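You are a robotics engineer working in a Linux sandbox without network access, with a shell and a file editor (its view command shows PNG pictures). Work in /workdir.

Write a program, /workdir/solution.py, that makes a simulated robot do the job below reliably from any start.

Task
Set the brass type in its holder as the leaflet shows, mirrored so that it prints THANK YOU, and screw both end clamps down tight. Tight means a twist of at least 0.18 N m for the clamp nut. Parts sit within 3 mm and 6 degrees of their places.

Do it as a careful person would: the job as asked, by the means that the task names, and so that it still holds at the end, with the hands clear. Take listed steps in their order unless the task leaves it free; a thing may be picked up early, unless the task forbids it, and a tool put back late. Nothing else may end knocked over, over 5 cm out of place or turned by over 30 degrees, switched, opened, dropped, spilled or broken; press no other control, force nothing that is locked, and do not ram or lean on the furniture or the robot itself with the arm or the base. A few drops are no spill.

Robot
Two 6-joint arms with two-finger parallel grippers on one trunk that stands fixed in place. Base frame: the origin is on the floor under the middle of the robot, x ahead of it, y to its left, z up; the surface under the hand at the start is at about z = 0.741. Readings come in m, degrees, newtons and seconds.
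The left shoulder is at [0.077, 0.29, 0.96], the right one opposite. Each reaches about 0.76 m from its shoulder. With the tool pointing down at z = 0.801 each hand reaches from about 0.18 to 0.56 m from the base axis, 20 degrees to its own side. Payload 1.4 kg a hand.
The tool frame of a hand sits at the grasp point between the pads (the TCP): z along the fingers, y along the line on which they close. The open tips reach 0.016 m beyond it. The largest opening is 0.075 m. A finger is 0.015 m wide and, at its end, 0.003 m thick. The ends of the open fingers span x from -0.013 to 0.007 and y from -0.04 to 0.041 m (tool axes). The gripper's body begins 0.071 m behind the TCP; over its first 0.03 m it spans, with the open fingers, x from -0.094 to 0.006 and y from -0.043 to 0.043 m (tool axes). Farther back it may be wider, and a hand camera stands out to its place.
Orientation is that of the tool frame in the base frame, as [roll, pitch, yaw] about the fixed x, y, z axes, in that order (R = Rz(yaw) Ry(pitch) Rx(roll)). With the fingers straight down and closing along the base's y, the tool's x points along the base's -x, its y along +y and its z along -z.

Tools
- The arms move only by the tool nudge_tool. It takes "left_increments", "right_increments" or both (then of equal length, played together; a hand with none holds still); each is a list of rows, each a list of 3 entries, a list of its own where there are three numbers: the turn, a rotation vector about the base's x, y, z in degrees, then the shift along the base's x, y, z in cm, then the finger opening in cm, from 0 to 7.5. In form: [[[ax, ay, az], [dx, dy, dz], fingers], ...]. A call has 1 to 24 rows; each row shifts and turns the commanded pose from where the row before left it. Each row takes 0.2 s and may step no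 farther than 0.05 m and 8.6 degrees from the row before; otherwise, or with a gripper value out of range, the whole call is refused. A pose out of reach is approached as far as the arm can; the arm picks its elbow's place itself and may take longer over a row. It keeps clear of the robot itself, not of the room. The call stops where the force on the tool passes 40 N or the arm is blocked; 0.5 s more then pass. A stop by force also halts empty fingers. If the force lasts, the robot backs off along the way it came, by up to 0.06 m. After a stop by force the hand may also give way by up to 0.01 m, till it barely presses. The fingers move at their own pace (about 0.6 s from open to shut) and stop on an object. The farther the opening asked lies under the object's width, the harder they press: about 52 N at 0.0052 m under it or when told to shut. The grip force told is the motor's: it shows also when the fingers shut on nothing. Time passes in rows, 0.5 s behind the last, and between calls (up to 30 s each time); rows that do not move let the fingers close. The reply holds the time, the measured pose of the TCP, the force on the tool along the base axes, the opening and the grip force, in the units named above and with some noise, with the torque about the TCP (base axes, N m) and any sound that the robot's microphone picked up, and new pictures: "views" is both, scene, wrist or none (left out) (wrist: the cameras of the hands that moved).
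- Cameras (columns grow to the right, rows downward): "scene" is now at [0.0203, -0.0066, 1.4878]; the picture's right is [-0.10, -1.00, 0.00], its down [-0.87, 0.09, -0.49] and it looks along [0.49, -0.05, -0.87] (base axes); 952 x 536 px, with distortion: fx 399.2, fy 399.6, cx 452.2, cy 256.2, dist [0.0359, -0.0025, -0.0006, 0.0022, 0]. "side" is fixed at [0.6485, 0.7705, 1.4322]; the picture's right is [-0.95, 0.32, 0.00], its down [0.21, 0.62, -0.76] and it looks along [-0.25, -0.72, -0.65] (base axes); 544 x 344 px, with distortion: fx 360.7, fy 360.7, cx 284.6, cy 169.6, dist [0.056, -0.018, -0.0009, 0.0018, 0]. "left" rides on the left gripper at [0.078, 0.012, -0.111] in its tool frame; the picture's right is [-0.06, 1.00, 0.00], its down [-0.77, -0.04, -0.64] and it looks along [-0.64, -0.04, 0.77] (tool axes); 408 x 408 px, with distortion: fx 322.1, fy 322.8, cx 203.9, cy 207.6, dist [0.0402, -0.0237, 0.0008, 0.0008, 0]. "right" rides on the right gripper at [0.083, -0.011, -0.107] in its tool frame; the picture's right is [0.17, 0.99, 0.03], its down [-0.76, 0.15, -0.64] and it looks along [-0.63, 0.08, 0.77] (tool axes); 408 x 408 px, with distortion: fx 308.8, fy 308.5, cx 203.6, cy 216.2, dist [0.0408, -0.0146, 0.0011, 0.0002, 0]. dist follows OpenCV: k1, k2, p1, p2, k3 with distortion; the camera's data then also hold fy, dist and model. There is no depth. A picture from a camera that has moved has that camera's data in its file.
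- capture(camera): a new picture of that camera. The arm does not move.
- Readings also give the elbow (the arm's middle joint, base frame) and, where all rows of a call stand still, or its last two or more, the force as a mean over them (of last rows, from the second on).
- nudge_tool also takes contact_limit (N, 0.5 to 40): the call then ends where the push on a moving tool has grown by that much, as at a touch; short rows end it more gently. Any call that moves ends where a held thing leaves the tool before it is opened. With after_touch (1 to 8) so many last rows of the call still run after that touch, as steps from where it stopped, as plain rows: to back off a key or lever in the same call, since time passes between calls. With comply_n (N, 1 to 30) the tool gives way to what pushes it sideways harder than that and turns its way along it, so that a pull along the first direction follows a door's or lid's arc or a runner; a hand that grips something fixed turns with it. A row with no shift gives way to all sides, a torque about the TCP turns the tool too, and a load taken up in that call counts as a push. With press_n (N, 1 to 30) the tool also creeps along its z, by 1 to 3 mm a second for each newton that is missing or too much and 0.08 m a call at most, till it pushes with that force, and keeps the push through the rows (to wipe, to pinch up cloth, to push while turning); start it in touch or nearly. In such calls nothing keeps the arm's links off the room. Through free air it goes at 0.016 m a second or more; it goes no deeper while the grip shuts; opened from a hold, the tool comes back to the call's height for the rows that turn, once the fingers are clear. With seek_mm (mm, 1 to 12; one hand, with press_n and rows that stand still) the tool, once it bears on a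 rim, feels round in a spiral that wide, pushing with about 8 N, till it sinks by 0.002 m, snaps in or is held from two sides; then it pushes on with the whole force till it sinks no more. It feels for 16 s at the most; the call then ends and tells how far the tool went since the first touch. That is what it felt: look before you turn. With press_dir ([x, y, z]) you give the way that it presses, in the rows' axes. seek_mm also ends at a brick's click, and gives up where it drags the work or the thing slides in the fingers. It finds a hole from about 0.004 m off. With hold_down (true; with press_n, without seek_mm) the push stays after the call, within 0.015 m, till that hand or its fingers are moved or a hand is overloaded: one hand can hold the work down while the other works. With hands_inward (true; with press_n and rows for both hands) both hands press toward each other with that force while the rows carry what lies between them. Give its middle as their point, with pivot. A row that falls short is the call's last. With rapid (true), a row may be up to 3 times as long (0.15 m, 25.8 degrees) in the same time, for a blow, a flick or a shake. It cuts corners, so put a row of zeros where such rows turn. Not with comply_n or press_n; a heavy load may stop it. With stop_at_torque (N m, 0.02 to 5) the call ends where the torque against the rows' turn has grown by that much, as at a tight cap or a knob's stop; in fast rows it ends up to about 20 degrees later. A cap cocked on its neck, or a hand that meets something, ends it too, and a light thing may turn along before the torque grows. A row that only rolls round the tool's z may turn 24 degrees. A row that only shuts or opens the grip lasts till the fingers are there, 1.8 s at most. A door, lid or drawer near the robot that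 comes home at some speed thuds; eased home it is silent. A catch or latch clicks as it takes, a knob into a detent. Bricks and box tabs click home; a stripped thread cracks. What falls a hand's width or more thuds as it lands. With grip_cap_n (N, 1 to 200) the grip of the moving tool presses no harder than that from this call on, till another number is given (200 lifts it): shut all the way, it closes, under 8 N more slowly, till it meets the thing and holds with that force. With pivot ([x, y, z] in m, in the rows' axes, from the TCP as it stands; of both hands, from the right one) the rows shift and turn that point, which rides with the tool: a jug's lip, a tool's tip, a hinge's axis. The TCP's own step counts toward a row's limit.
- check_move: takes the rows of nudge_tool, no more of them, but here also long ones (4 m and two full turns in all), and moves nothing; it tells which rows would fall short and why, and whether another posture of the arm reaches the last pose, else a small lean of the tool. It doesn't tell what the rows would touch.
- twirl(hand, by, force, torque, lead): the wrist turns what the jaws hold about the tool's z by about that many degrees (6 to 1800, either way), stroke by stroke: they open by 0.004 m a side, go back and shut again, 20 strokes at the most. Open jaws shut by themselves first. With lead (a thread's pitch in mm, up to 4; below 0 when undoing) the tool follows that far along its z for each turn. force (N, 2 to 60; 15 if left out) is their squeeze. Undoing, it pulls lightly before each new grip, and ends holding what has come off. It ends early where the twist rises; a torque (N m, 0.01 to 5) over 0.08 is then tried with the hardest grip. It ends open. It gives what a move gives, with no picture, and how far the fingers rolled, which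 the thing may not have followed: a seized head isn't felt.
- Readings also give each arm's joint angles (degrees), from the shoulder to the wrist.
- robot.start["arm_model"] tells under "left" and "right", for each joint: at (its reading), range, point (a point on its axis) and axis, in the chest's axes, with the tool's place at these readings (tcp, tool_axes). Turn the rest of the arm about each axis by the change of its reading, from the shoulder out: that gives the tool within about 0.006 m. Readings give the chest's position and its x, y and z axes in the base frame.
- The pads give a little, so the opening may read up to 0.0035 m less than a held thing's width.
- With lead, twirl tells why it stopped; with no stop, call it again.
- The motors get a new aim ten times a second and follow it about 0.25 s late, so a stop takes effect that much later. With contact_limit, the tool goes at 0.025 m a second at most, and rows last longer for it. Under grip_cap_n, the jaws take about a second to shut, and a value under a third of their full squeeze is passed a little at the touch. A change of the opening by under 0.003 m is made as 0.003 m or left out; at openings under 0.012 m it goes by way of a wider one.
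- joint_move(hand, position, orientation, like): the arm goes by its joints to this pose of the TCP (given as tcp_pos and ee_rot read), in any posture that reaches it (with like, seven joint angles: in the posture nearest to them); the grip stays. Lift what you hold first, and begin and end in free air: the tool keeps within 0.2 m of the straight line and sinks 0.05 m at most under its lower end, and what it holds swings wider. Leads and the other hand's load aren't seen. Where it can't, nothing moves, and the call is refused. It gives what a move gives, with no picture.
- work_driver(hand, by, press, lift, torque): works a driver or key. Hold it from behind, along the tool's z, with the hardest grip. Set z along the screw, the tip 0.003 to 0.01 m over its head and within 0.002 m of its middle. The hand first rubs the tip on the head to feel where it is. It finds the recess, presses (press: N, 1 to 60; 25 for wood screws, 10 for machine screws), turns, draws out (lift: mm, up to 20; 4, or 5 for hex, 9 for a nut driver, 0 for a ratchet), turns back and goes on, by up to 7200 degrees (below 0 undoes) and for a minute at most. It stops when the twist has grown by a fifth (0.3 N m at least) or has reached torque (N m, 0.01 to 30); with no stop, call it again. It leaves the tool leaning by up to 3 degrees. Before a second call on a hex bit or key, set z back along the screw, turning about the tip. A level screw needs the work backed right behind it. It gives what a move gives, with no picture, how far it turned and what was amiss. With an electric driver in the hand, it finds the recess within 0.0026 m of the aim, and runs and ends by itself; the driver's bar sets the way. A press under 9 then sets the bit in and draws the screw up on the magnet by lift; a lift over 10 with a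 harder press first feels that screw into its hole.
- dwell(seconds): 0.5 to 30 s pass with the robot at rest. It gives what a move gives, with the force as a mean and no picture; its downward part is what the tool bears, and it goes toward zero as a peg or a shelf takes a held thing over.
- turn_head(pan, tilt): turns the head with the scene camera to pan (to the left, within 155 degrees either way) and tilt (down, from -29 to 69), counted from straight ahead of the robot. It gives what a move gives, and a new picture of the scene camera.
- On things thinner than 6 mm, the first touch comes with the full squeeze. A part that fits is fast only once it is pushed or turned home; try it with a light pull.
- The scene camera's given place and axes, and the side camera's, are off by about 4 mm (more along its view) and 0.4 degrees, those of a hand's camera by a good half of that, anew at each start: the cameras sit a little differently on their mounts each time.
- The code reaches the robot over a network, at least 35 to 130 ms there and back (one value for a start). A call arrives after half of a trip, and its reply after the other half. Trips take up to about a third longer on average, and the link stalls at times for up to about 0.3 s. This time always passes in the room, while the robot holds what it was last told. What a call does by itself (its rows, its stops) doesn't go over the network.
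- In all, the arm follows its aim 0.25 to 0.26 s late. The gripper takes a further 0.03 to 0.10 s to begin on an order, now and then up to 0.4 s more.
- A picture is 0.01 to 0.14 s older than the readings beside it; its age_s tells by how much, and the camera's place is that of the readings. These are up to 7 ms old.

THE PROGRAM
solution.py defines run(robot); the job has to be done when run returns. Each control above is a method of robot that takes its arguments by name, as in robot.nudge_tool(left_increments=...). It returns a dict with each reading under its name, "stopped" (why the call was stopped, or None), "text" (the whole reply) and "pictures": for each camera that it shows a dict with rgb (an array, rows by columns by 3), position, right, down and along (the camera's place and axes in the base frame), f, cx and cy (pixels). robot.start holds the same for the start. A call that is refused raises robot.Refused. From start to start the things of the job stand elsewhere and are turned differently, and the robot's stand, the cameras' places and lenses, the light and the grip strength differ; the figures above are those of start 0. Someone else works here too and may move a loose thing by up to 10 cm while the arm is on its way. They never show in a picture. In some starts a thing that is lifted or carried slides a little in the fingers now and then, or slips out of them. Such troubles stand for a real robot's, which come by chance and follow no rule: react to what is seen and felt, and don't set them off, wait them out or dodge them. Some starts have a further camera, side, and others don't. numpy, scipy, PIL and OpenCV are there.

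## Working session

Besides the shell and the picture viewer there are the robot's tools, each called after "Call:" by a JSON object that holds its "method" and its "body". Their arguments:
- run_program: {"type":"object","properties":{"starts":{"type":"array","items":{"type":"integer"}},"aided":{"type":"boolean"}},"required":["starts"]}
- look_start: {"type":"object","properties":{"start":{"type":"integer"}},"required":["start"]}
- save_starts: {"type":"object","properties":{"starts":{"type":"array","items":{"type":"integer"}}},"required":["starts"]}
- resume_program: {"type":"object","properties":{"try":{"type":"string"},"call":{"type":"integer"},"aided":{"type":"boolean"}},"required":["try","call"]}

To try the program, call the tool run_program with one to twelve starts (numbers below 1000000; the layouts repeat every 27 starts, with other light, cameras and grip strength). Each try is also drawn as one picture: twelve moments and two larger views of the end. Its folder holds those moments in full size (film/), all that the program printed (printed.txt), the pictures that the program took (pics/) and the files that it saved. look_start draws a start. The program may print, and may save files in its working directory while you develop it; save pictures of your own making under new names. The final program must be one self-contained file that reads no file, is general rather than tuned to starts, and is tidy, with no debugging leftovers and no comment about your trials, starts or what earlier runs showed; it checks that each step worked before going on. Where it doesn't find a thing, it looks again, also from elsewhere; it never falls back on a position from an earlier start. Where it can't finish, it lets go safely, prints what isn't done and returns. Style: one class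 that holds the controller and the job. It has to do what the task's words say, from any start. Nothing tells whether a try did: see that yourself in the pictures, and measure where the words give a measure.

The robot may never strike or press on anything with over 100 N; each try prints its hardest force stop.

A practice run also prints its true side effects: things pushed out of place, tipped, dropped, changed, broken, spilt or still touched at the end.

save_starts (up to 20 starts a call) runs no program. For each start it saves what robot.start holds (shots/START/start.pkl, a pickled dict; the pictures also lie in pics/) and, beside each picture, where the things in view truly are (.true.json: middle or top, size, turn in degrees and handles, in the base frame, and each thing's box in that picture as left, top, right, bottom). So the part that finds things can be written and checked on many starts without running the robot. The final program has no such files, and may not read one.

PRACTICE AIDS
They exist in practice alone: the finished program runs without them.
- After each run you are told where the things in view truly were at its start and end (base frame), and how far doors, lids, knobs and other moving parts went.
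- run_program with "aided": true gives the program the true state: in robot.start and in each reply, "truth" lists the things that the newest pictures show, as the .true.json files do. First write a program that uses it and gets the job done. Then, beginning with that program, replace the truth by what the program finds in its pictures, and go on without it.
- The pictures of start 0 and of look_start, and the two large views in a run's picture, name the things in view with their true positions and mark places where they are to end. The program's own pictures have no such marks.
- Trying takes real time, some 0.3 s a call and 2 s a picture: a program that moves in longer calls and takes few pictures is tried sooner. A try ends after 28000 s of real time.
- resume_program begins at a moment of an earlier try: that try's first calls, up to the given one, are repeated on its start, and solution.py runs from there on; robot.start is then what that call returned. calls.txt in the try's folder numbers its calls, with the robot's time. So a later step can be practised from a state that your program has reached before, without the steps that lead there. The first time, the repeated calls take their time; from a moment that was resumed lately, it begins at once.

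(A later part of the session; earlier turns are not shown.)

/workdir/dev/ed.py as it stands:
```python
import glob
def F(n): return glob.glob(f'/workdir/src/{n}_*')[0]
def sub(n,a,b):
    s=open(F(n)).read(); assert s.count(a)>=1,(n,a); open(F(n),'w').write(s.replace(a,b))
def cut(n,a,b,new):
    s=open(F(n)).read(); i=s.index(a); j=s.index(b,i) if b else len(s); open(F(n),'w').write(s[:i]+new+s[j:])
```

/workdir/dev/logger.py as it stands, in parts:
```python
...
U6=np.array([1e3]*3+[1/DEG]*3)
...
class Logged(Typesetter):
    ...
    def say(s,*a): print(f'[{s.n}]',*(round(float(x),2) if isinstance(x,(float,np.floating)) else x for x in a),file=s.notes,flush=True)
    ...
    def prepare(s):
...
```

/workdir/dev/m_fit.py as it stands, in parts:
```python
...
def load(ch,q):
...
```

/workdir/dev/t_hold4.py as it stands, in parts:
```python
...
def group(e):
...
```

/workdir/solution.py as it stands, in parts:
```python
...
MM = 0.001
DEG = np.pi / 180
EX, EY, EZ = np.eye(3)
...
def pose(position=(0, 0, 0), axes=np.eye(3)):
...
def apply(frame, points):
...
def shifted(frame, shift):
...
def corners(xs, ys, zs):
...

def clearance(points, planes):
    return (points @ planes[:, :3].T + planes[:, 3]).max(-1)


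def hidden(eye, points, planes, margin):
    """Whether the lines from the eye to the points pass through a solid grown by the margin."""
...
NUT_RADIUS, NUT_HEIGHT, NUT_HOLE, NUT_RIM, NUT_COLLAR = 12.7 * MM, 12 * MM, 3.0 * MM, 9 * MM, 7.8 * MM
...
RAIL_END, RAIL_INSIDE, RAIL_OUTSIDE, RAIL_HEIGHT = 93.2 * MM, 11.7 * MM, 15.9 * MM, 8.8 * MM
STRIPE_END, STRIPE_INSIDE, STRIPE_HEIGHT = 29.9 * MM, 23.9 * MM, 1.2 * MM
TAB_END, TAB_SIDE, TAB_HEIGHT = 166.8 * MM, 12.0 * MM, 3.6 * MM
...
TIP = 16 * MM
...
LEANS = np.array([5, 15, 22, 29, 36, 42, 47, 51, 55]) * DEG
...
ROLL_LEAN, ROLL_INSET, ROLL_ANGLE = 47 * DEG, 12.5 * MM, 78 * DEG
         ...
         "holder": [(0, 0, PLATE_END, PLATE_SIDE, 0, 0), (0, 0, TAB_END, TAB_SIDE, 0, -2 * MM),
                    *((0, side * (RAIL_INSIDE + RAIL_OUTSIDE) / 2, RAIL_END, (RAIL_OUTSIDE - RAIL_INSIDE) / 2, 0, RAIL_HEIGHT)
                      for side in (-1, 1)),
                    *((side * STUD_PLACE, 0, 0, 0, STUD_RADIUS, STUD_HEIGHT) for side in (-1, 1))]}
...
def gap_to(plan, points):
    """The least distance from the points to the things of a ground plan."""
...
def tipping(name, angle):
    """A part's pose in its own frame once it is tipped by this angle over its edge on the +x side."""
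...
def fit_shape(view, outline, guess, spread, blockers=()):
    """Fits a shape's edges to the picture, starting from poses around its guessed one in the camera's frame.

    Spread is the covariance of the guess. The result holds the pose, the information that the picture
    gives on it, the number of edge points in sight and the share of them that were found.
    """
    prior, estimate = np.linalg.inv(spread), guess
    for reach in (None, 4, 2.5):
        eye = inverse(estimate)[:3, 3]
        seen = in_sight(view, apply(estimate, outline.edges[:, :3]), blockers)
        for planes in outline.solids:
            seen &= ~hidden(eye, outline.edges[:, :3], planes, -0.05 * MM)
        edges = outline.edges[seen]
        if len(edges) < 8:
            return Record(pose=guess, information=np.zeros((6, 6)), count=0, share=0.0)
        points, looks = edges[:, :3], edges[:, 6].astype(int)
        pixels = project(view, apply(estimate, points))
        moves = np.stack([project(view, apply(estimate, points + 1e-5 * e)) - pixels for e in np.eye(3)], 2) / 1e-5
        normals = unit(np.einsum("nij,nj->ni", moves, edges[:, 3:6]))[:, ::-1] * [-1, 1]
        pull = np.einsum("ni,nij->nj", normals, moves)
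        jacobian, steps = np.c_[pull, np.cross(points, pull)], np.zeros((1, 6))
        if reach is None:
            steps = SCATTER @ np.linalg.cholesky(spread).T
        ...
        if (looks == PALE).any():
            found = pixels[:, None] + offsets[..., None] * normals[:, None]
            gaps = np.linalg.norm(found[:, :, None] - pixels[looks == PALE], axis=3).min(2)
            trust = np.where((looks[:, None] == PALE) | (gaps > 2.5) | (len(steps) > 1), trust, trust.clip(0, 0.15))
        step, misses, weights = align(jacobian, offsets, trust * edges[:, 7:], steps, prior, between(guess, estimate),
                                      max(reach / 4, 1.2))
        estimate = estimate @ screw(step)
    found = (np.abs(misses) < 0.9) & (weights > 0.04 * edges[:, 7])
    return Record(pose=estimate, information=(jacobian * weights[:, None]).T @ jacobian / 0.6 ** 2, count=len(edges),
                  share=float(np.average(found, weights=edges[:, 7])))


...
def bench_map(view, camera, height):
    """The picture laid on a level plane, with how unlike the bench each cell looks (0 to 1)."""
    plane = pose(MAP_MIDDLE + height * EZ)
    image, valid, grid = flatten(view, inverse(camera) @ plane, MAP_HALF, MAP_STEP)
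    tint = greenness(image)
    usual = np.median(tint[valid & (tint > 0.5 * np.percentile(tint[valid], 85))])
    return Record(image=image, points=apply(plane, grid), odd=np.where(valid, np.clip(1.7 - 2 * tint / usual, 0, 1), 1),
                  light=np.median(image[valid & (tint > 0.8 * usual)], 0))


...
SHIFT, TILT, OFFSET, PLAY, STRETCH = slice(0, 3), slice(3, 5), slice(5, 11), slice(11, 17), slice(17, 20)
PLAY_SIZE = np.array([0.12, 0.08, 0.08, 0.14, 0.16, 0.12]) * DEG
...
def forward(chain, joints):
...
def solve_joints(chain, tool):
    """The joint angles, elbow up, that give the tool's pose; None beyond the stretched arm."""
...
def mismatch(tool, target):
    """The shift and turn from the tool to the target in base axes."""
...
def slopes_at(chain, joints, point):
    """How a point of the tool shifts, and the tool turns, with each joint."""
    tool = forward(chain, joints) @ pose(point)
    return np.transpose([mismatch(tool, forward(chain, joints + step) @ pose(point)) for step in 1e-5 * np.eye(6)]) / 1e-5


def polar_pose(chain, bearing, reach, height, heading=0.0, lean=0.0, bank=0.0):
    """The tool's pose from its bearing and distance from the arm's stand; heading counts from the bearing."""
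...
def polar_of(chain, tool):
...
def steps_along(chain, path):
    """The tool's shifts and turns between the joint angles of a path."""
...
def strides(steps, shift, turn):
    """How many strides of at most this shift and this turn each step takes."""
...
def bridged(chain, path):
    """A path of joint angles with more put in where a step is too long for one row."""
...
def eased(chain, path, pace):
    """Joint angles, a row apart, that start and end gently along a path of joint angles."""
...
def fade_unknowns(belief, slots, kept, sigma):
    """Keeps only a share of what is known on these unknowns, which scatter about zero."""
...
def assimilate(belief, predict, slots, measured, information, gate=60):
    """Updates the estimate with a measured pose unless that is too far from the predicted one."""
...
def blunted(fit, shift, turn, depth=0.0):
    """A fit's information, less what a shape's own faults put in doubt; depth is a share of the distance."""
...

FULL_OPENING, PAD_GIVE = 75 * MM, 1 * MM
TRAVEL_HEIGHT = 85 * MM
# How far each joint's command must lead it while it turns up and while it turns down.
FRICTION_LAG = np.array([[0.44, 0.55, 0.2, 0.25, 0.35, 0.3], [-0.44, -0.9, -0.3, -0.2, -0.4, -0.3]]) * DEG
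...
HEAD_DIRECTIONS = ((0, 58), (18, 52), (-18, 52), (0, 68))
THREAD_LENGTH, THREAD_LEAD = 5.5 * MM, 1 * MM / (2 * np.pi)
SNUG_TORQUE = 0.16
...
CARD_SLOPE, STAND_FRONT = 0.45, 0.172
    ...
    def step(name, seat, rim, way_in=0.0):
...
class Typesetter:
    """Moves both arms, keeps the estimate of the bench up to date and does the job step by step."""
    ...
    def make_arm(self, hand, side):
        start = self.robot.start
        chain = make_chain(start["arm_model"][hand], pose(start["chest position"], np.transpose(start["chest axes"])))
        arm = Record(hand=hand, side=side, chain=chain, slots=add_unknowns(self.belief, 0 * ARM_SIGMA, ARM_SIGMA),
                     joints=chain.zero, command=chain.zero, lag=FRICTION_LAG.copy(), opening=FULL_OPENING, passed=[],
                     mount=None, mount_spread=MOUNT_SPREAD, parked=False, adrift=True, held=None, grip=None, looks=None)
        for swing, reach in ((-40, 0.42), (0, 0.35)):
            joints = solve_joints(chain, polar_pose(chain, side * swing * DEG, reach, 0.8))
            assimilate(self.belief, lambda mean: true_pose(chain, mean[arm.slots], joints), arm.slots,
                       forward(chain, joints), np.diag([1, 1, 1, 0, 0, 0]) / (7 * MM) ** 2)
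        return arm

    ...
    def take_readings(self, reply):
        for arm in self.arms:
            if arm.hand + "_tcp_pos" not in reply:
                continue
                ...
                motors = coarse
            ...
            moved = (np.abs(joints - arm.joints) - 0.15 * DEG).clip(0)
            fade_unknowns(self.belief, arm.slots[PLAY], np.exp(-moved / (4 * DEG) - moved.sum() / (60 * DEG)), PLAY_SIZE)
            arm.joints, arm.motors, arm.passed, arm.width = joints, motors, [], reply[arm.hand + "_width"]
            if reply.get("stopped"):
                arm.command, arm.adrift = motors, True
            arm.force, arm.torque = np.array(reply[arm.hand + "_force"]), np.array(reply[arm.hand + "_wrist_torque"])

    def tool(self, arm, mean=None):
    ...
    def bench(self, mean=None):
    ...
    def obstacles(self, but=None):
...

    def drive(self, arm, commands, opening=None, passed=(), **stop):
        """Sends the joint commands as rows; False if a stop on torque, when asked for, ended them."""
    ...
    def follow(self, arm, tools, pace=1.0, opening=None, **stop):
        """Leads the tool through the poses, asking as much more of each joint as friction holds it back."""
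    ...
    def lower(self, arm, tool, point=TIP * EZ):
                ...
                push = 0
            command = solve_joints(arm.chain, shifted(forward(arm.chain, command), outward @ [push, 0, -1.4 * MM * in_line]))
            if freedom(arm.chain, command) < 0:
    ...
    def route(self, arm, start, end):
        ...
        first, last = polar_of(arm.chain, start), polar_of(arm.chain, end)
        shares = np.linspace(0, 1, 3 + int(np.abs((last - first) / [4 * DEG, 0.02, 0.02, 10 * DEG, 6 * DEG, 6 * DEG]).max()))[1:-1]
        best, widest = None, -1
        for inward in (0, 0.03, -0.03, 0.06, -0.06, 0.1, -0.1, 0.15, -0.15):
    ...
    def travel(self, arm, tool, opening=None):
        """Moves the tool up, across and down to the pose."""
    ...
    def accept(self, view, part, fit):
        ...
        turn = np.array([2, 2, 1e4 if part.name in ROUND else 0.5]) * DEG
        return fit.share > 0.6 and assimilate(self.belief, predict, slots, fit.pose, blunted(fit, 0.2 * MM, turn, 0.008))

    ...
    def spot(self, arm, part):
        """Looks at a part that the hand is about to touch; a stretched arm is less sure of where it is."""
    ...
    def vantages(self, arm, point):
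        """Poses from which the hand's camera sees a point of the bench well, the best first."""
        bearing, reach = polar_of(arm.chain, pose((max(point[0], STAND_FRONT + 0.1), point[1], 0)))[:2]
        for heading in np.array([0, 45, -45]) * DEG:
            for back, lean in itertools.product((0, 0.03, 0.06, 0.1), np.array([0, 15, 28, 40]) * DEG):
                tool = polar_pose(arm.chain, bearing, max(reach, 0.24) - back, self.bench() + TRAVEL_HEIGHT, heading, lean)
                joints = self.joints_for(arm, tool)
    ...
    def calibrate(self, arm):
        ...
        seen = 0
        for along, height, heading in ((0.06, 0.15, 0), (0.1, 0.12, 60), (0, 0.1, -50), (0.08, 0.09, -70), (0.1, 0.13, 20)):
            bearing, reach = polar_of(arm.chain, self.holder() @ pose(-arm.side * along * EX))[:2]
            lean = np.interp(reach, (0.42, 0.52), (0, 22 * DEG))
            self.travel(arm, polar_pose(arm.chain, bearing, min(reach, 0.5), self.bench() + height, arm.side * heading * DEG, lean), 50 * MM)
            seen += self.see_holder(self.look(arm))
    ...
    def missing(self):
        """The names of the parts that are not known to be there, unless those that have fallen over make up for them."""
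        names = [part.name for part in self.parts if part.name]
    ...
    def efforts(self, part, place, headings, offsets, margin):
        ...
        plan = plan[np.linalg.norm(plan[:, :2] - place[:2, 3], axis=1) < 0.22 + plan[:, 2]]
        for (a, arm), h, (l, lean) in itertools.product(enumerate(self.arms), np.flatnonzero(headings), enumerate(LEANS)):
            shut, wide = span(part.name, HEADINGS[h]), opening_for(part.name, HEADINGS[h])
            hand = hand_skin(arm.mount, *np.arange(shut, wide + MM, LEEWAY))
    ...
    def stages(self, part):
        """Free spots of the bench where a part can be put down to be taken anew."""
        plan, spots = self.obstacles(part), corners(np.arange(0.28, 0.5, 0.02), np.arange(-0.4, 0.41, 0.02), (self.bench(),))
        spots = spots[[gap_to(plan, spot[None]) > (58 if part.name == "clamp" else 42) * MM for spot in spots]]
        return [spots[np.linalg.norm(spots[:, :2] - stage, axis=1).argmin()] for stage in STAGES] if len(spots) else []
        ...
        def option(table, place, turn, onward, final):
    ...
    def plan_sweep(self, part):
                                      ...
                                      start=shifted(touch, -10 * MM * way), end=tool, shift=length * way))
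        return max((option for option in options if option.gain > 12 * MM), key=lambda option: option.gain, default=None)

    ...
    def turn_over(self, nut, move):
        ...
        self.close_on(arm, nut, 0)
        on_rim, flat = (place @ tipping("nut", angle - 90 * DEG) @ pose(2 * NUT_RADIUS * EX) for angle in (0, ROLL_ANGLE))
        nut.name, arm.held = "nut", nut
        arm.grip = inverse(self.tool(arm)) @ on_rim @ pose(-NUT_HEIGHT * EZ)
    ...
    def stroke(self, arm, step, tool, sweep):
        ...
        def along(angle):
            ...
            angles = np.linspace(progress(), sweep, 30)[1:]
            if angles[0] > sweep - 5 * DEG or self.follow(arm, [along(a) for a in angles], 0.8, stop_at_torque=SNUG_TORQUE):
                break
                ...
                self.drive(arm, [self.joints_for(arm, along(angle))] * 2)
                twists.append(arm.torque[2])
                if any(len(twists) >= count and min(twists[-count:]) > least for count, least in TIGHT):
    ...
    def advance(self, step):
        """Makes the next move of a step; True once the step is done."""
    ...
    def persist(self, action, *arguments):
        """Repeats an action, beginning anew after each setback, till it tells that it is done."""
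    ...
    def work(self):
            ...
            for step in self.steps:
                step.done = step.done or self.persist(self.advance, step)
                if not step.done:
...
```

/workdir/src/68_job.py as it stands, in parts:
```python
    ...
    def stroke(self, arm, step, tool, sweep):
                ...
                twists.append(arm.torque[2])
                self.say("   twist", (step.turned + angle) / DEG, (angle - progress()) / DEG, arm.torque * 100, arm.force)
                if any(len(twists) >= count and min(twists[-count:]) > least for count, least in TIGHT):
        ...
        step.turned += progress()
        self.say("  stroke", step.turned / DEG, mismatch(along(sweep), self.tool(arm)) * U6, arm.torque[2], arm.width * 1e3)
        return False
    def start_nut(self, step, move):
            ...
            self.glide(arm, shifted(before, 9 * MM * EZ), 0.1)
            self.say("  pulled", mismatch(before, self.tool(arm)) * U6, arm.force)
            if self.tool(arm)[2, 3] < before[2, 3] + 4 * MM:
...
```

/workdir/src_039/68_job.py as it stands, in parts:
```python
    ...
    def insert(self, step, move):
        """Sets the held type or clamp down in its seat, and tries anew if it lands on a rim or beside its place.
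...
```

```bash
cd /workdir/dev; cat > t_tmp.py <<'E'
from ed import *
sub(10,'''def clearance(points, planes):
    return (points @ planes[:, :3].T + planes[:, 3]).max(-1)


''','')
s=open(F(10)).read(); open(F(10),'w').write(s.rstrip('\n')+'\n\n')
sub(25,'''                    *((0, side * (RAIL_INSIDE + RAIL_OUTSIDE) / 2, RAIL_END, (RAIL_OUTSIDE - RAIL_INSIDE) / 2, 0, RAIL_HEIGHT)
                      for side in (-1, 1)),''','''                    *((0, side * RAIL_MIDDLE, RAIL_END, RAIL_MIDDLE - RAIL_INSIDE, 0, RAIL_HEIGHT) for side in (-1, 1)),''')
sub(20,'''STRIPE_END, STRIPE_INSIDE, STRIPE_HEIGHT =''','''RAIL_MIDDLE = (RAIL_INSIDE + RAIL_OUTSIDE) / 2
STRIPE_END, STRIPE_INSIDE, STRIPE_HEIGHT =''')
sub(30,'''    Spread is the covariance of the guess. The result holds the pose, the information that the picture
    gives on it, the number of edge points in sight and the share of them that were found.''','''    Spread is the covariance of the guess. The result holds the pose, the information that the picture
    gives on it, and the share of the edge points in sight that were found.''')
sub(30,'count=0, share=0.0','share=0.0')
sub(30,' / 0.6 ** 2, count=len(edges),',' / 0.6 ** 2,')
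sub(35,'''    return Record(image=image, points=apply(plane, grid), odd=np.where(valid, np.clip(1.7 - 2 * tint / usual, 0, 1), 1),
                  light=np.median(image[valid & (tint > 0.8 * usual)], 0))''','''    return Record(image=image, points=apply(plane, grid), odd=np.where(valid, np.clip(1.7 - 2 * tint / usual, 0, 1), 1))''')
sub(35,'''        for yaw in np.arctan2(along[1], along[0]) + np.array([0, 180])[:, None].repeat(7, 1).ravel() * DEG \\
                + np.tile(np.arange(-3, 4), 2) * DEG:''','''        for yaw in np.arctan2(along[1], along[0]) + np.r_[-3:4, 177:184] * DEG:''')
sub(40,'''    tool = forward(chain, joints) @ pose(point)
    return np.transpose([mismatch(tool, forward(chain, joints + step) @ pose(point)) for step in 1e-5 * np.eye(6)]) / 1e-5''','''    tool, *nudged = (forward(chain, joints + step) @ pose(point) for step in (0, *1e-5 * np.eye(6)))
    return np.transpose([mismatch(tool, other) for other in nudged]) / 1e-5''')
sub(50,'''FULL_OPENING, PAD_GIVE = 75 * MM, 1 * MM
''','''FULL_OPENING, PAD_GIVE = 75 * MM, 1 * MM
MOST_ROWS = 24
''')
sub(60,'''            fade_unknowns(self.belief, arm.slots[PLAY], np.exp(-moved / (4 * DEG) - moved.sum() / (60 * DEG)), PLAY_SIZE)
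            arm.joints, arm.motors, arm.passed, arm.width = joints, motors, [], reply[arm.hand + "_width"]
            if reply.get("stopped"):
                arm.command, arm.adrift = motors, True
            arm.force, arm.torque = np.array(reply[arm.hand + "_force"]), np.array(reply[arm.hand + "_wrist_torque"])
''','''            kept = np.exp(-moved / (4 * DEG) - moved.sum() / (60 * DEG))
            fade_unknowns(self.belief, arm.slots[PLAY], kept, PLAY_SIZE)
            arm.joints, arm.passed = joints, ()
            arm.width, arm.twist = reply[arm.hand + "_width"], reply[arm.hand + "_wrist_torque"][2]
            if reply.get("stopped"):
                arm.command, arm.adrift = motors, True
''')
sub(60,'passed=[],','passed=(),')
sub(62,'''            command = solve_joints(arm.chain, shifted(forward(arm.chain, command), outward @ [push, 0, -1.4 * MM * in_line]))''','''            shift = outward @ [push, 0, -1.4 * MM * in_line]
            command = solve_joints(arm.chain, shifted(forward(arm.chain, command), shift))''')
sub(62,'''        shares = np.linspace(0, 1, 3 + int(np.abs((last - first) / [4 * DEG, 0.02, 0.02, 10 * DEG, 6 * DEG, 6 * DEG]).max()))[1:-1]
        best, widest = None, -1''','''        count = 3 + int(np.abs((last - first) / [4 * DEG, 0.02, 0.02, 10 * DEG, 6 * DEG, 6 * DEG]).max())
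        shares, best, widest = np.linspace(0, 1, count)[1:-1], None, -1''')
sub(64,'''        return fit.share > 0.6 and assimilate(self.belief, predict, slots, fit.pose, blunted(fit, 0.2 * MM, turn, 0.008))''','''        information = blunted(fit, 0.2 * MM, turn, 0.008)
        return fit.share > 0.6 and assimilate(self.belief, predict, slots, fit.pose, information)''')
sub(64,'''        bearing, reach = polar_of(arm.chain, pose((max(point[0], STAND_FRONT + 0.1), point[1], 0)))[:2]
''','''        above = pose((max(point[0], STAND_FRONT + 0.1), point[1], self.bench() + TRAVEL_HEIGHT))
        bearing, reach, height = polar_of(arm.chain, above)[:3]
''')
sub(64,'max(reach, 0.24) - back, self.bench() + TRAVEL_HEIGHT, heading, lean)','max(reach, 0.24) - back, height, heading, lean)')
sub(64,'''        for along, height, heading in ((0.06, 0.15, 0), (0.1, 0.12, 60), (0, 0.1, -50), (0.08, 0.09, -70), (0.1, 0.13, 20)):''','''        for along, height, heading in CALIBRATION_VIEWS:''')
sub(64,'''            self.travel(arm, polar_pose(arm.chain, bearing, min(reach, 0.5), self.bench() + height, arm.side * heading * DEG, lean), 50 * MM)''','''            polar = (bearing, min(reach, 0.5), self.bench() + height, arm.side * heading * DEG, lean)
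            self.travel(arm, polar_pose(arm.chain, *polar), 50 * MM)''')
sub(50,'''THREAD_LENGTH, THREAD_LEAD =''','''# From where a hand looks at the holder: the distance along it, the height and the heading in degrees.
CALIBRATION_VIEWS = ((0.06, 0.15, 0), (0.1, 0.12, 60), (0, 0.1, -50), (0.08, 0.09, -70), (0.1, 0.13, 20))
THREAD_LENGTH, THREAD_LEAD =''')
sub(64,'"""The names of the parts that are not known to be there, unless those that have fallen over make up for them."""','"""The names of the parts that have not been found, unless those that have fallen over make up for them."""')
sub(66,'''        for (a, arm), h, (l, lean) in itertools.product(enumerate(self.arms), np.flatnonzero(headings), enumerate(LEANS)):
''','''        grasps = itertools.product(enumerate(self.arms), np.flatnonzero(headings), enumerate(LEANS))
        for (a, arm), h, (l, lean) in grasps:
''')
sub(66,'''        plan, spots = self.obstacles(part), corners(np.arange(0.28, 0.5, 0.02), np.arange(-0.4, 0.41, 0.02), (self.bench(),))
        spots = spots[[gap_to(plan, spot[None]) > (58 if part.name == "clamp" else 42) * MM for spot in spots]]''','''        plan, margin = self.obstacles(part), (58 if part.name == "clamp" else 42) * MM
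        spots = corners(np.arange(0.28, 0.5, 0.02), np.arange(-0.4, 0.41, 0.02), (self.bench(),))
        spots = spots[[gap_to(plan, spot[None]) > margin for spot in spots]]''')
sub(66,'''        return max((option for option in options if option.gain > 12 * MM), key=lambda option: option.gain, default=None)''','''        best = max(options, key=lambda option: option.gain, default=None)
        return best if best and best.gain > 12 * MM else None''')
sub(68,'''        on_rim, flat = (place @ tipping("nut", angle - 90 * DEG) @ pose(2 * NUT_RADIUS * EX) for angle in (0, ROLL_ANGLE))''','''        on_rim, flat = (place @ tipping("nut", angle - 90 * DEG) @ pose(2 * NUT_RADIUS * EX)
                        for angle in (0, ROLL_ANGLE))''')
sub(68,'''            if angles[0] > sweep - 5 * DEG or self.follow(arm, [along(a) for a in angles], 0.8, stop_at_torque=SNUG_TORQUE):''','''            if angles[0] > sweep - 5 * DEG or self.follow(arm, map(along, angles), 0.8, stop_at_torque=SNUG_TORQUE):''')
sub(68,'twists.append(arm.torque[2])','twists.append(arm.twist)')
sub(68,', arm.torque * 100, arm.force)',', arm.twist * 100)')
sub(68,'arm.torque[2], arm.width','arm.twist, arm.width')
sub(68,'* U6, arm.force)','* U6)')
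sub(68,'step.done = step.done or self.persist(self.advance, step)','step.done = self.persist(self.advance, step)')
E
python3 t_tmp.py; cd ..; cat dev/logger.py; python3 dev/build.py; awk 'length>120{print FILENAME": "FNR": "length": "$0}' solution.py; python3 - <<'E'
import re
s=open('/workdir/solution.py').read()
for m in re.finditer(r'\n+(?=# ------)',s): print(len(m.group()),end=' ')
print([m.start() for m in re.finditer(r'\n{4,}',s)], len(s.splitlines()))
E
```

```text
import pickle,traceback,copy,time
np.set_printoptions(precision=1,suppress=True,linewidth=220)
U6=np.array([1e3]*3+[1/DEG]*3)
def tname(t):
    n=t['name']; return 'nut' if 'nut' in n else 'clamp' if 'clamp' in n else 'heart' if 'heart' in n else n.split()[1].upper() if 'letter' in n else None
class Logged(Typesetter):
    def __init__(s,robot):
        s.log=[]; s.n=0; s.notes=open('notes.txt','w'); s.t=0; s.truth=[]; s.t0=time.time(); s.npic=0
        s.rec('start',{},robot.start); s.robot=robot
        if 'RESUME' not in globals(): super().__init__(robot)
        g=globals(); fs,fh=fit_shape,fit_holder; names={id(v):k for k,v in SHAPES.items()}
        def fs2(view,outline,guess,spread,blockers=()):
            if id(outline) in names: s.log[-1].setdefault('args',[]).append((names[id(outline)],guess,spread,[*view.blockers,*blockers]))
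            return fs(view,outline,guess,spread,blockers)
        def fh2(view,guess,spread,blockers):
            s.log[-1].setdefault('args',[]).append(('holder',guess,spread,[*view.blockers,*blockers])); return fh(view,guess,spread,blockers)
        g['fit_shape'],g['fit_holder']=fs2,fh2; am=assimilate
        def am2(*a,**k):
            ok=am(*a,**k)
            if not ok: s.say('GATED')
            return ok
        g['assimilate']=am2
    def say(s,*a): print(f'[{s.n}]',*(round(float(x),2) if isinstance(x,(float,np.floating)) else x for x in a),file=s.notes,flush=True)
    def rec(s,name,kw,r):
        d={k:v for k,v in r.items() if k!='pictures'}
        d['pictures']={c:{k:v for k,v in p.items() if k!='rgb'} for c,p in r['pictures'].items()}
        s.npic+=len(d['pictures'])
        if r.get('truth') and d['pictures']: s.truth=r['truth']
        s.log.append(dict(n=s.n,name=name,kw=kw,r=d,fits=[])); s.t=r.get('t',s.t)
        for l in r.get('text','').splitlines():
            if any(w in l.lower() for w in ('sound','heard','short','thud','crack','click')): s.say('TEXT',l[:200])
    def call(s,control,**kw):
        s.n+=1; r=super().call(control,**kw); s.rec(control,kw,r)
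        s.log[-1]['q']={a.hand:a.joints.copy() for a in s.arms}; s.log[-1]['tool']={a.hand:s.tool(a) for a in s.arms}
        return r
    def drive(s,arm,commands,*a,**k):
        try: return super().drive(arm,commands,*a,**k)
        finally: s.log[-1]['cmd']={a.hand:a.command.copy() for a in s.arms}; s.log[-1]['hand']=arm.hand
    def note(s,tag,fit,guess,view):
        s.say('    fit',tag,f'{fit.share:.2f}',fit.count,between(guess,fit.pose)*U6)
        if fit.count: s.log[-1]['fits'].append(dict(tag=tag,pose=fit.pose,px=project(view,apply(fit.pose,fit.debug[0][:,:3])).astype(np.float32),w=fit.debug[4].astype(np.float32),share=fit.share,guess=guess))
        s.log[-1]['camera']=view.camera(s.belief.mean); s.log[-1]['mount']={a.hand:a.mount for a in s.arms}; s.log[-1]['holder']=s.holder(); s.log[-1]['width']={a.hand:a.width for a in s.arms}
    def note_chart(s,b,covered,big,tall):
        im=b.image[:,:,::-1].clip(0,255).astype(np.uint8).copy(); im[big>0,0]=255; im[tall>0,2]=255; im[tall>0,1]//=2; im[covered>0,2]=200
        for p in loose_things(b,covered,big): r,c=map_cells(p); cv2.circle(im,(int(c),int(r)),10,(255,0,255),1)
        cv2.imwrite(f'chart{s.n}.png',im.transpose(1,0,2)[::-1,::-1])
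    def checkpoint(s,tag):
        keep={k:v for k,v in vars(s).items() if k not in ('robot','log','notes','t0','npic')}
        if s.first_view: keep['first_view']=Record(**{**vars(s.first_view),'camera':None,'image':cv2.imencode('.jpg',s.first_view.image.astype(np.uint8))[1]})
        pickle.dump(keep,open(f'cp{s.n}.pkl','wb')); s.say('CHECKPOINT',tag)
    def prepare(s):
        return 'RESUME' in globals() or super().prepare()
    def restore(s):
        import base64
        vars(s).update(pickle.loads(base64.b64decode(RESUME))); s.log[0]['n']=s.n
        v=s.first_view; v.image=cv2.imdecode(v.image,1).astype(np.float32); v.camera=lambda mean: v.pose@screw(mean[s.head_slots])
    def save(s):
        pickle.dump(s.log,open('log.pkl','wb')); print(f'calls {s.n} pics {s.npic} t {s.t:.0f} real {time.time()-s.t0:.0f} cpu {time.process_time():.0f}')
JOB=Logged
def run(robot):
    j=JOB(robot)
    if 'RESUME' in globals(): j.restore()
    try: j.work()
    except Exception: print(traceback.format_exc()[-700:])
    finally: j.save()
3 3 3 2 3 3 3 3 3 [] 2044
```

```bash
cd /workdir; python3 - <<'E'
s=open('dev/logger.py').read()
s=s.replace("        s.say('    fit',tag,f'{fit.share:.2f}',fit.count,","        fit.count=len(fit.debug[0]) if hasattr(fit,'debug') else 0\n        s.say('    fit',tag,f'{fit.share:.2f}',fit.count,")
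s=s.replace("    def prepare(s):","    def advance(s,step):\n        return step.done or super().advance(step)\n    def prepare(s):")
open('dev/logger.py','w').write(s)
s=open('src/30_vision.py').read(); open('src/30_vision.py','w').write('\n'+s)
E
python3 dev/build.py; python3 - <<'E'
import sys; sys.path.insert(0,'/workdir'); sys.dont_write_bytecode=True
from solution import *
import pickle,glob
st=pickle.load(open(sorted(glob.glob('/workdir/shots/*/start.pkl'))[0],'rb'))
j=Typesetter(Record(start=st)); a=j.arms[0]
p=bridged(a.chain,[a.joints,a.joints,a.joints+np.array([0,3,3,3,0,0])*DEG,a.joints+20*DEG]); print(p.shape, strides(steps_along(a.chain,p),50*MM,8.6*DEG).round(2))
print(slopes_at(a.chain,a.joints,TIP*EZ).round(2)); print(len(eased(a.chain,p,1)))
E
grep -n "say\|note(\|checkpoint\|U6" solution.py
```

```text
(11, 6) [0.   0.52 0.52 0.93 0.94 0.94 0.95 0.96 0.96 0.97]
[[-0.17 -0.01 -0.23 -0.22  0.09 -0.  ]
 [-0.25  0.    0.13  0.13  0.16 -0.04]
 [ 0.   -0.28 -0.22  0.04 -0.02  0.  ]
 [-0.    0.5   0.5   0.5   0.87  0.  ]
 [-0.    0.87  0.87  0.87 -0.5   0.01]
 [-1.    0.    0.    0.    0.01  1.  ]]
12
```

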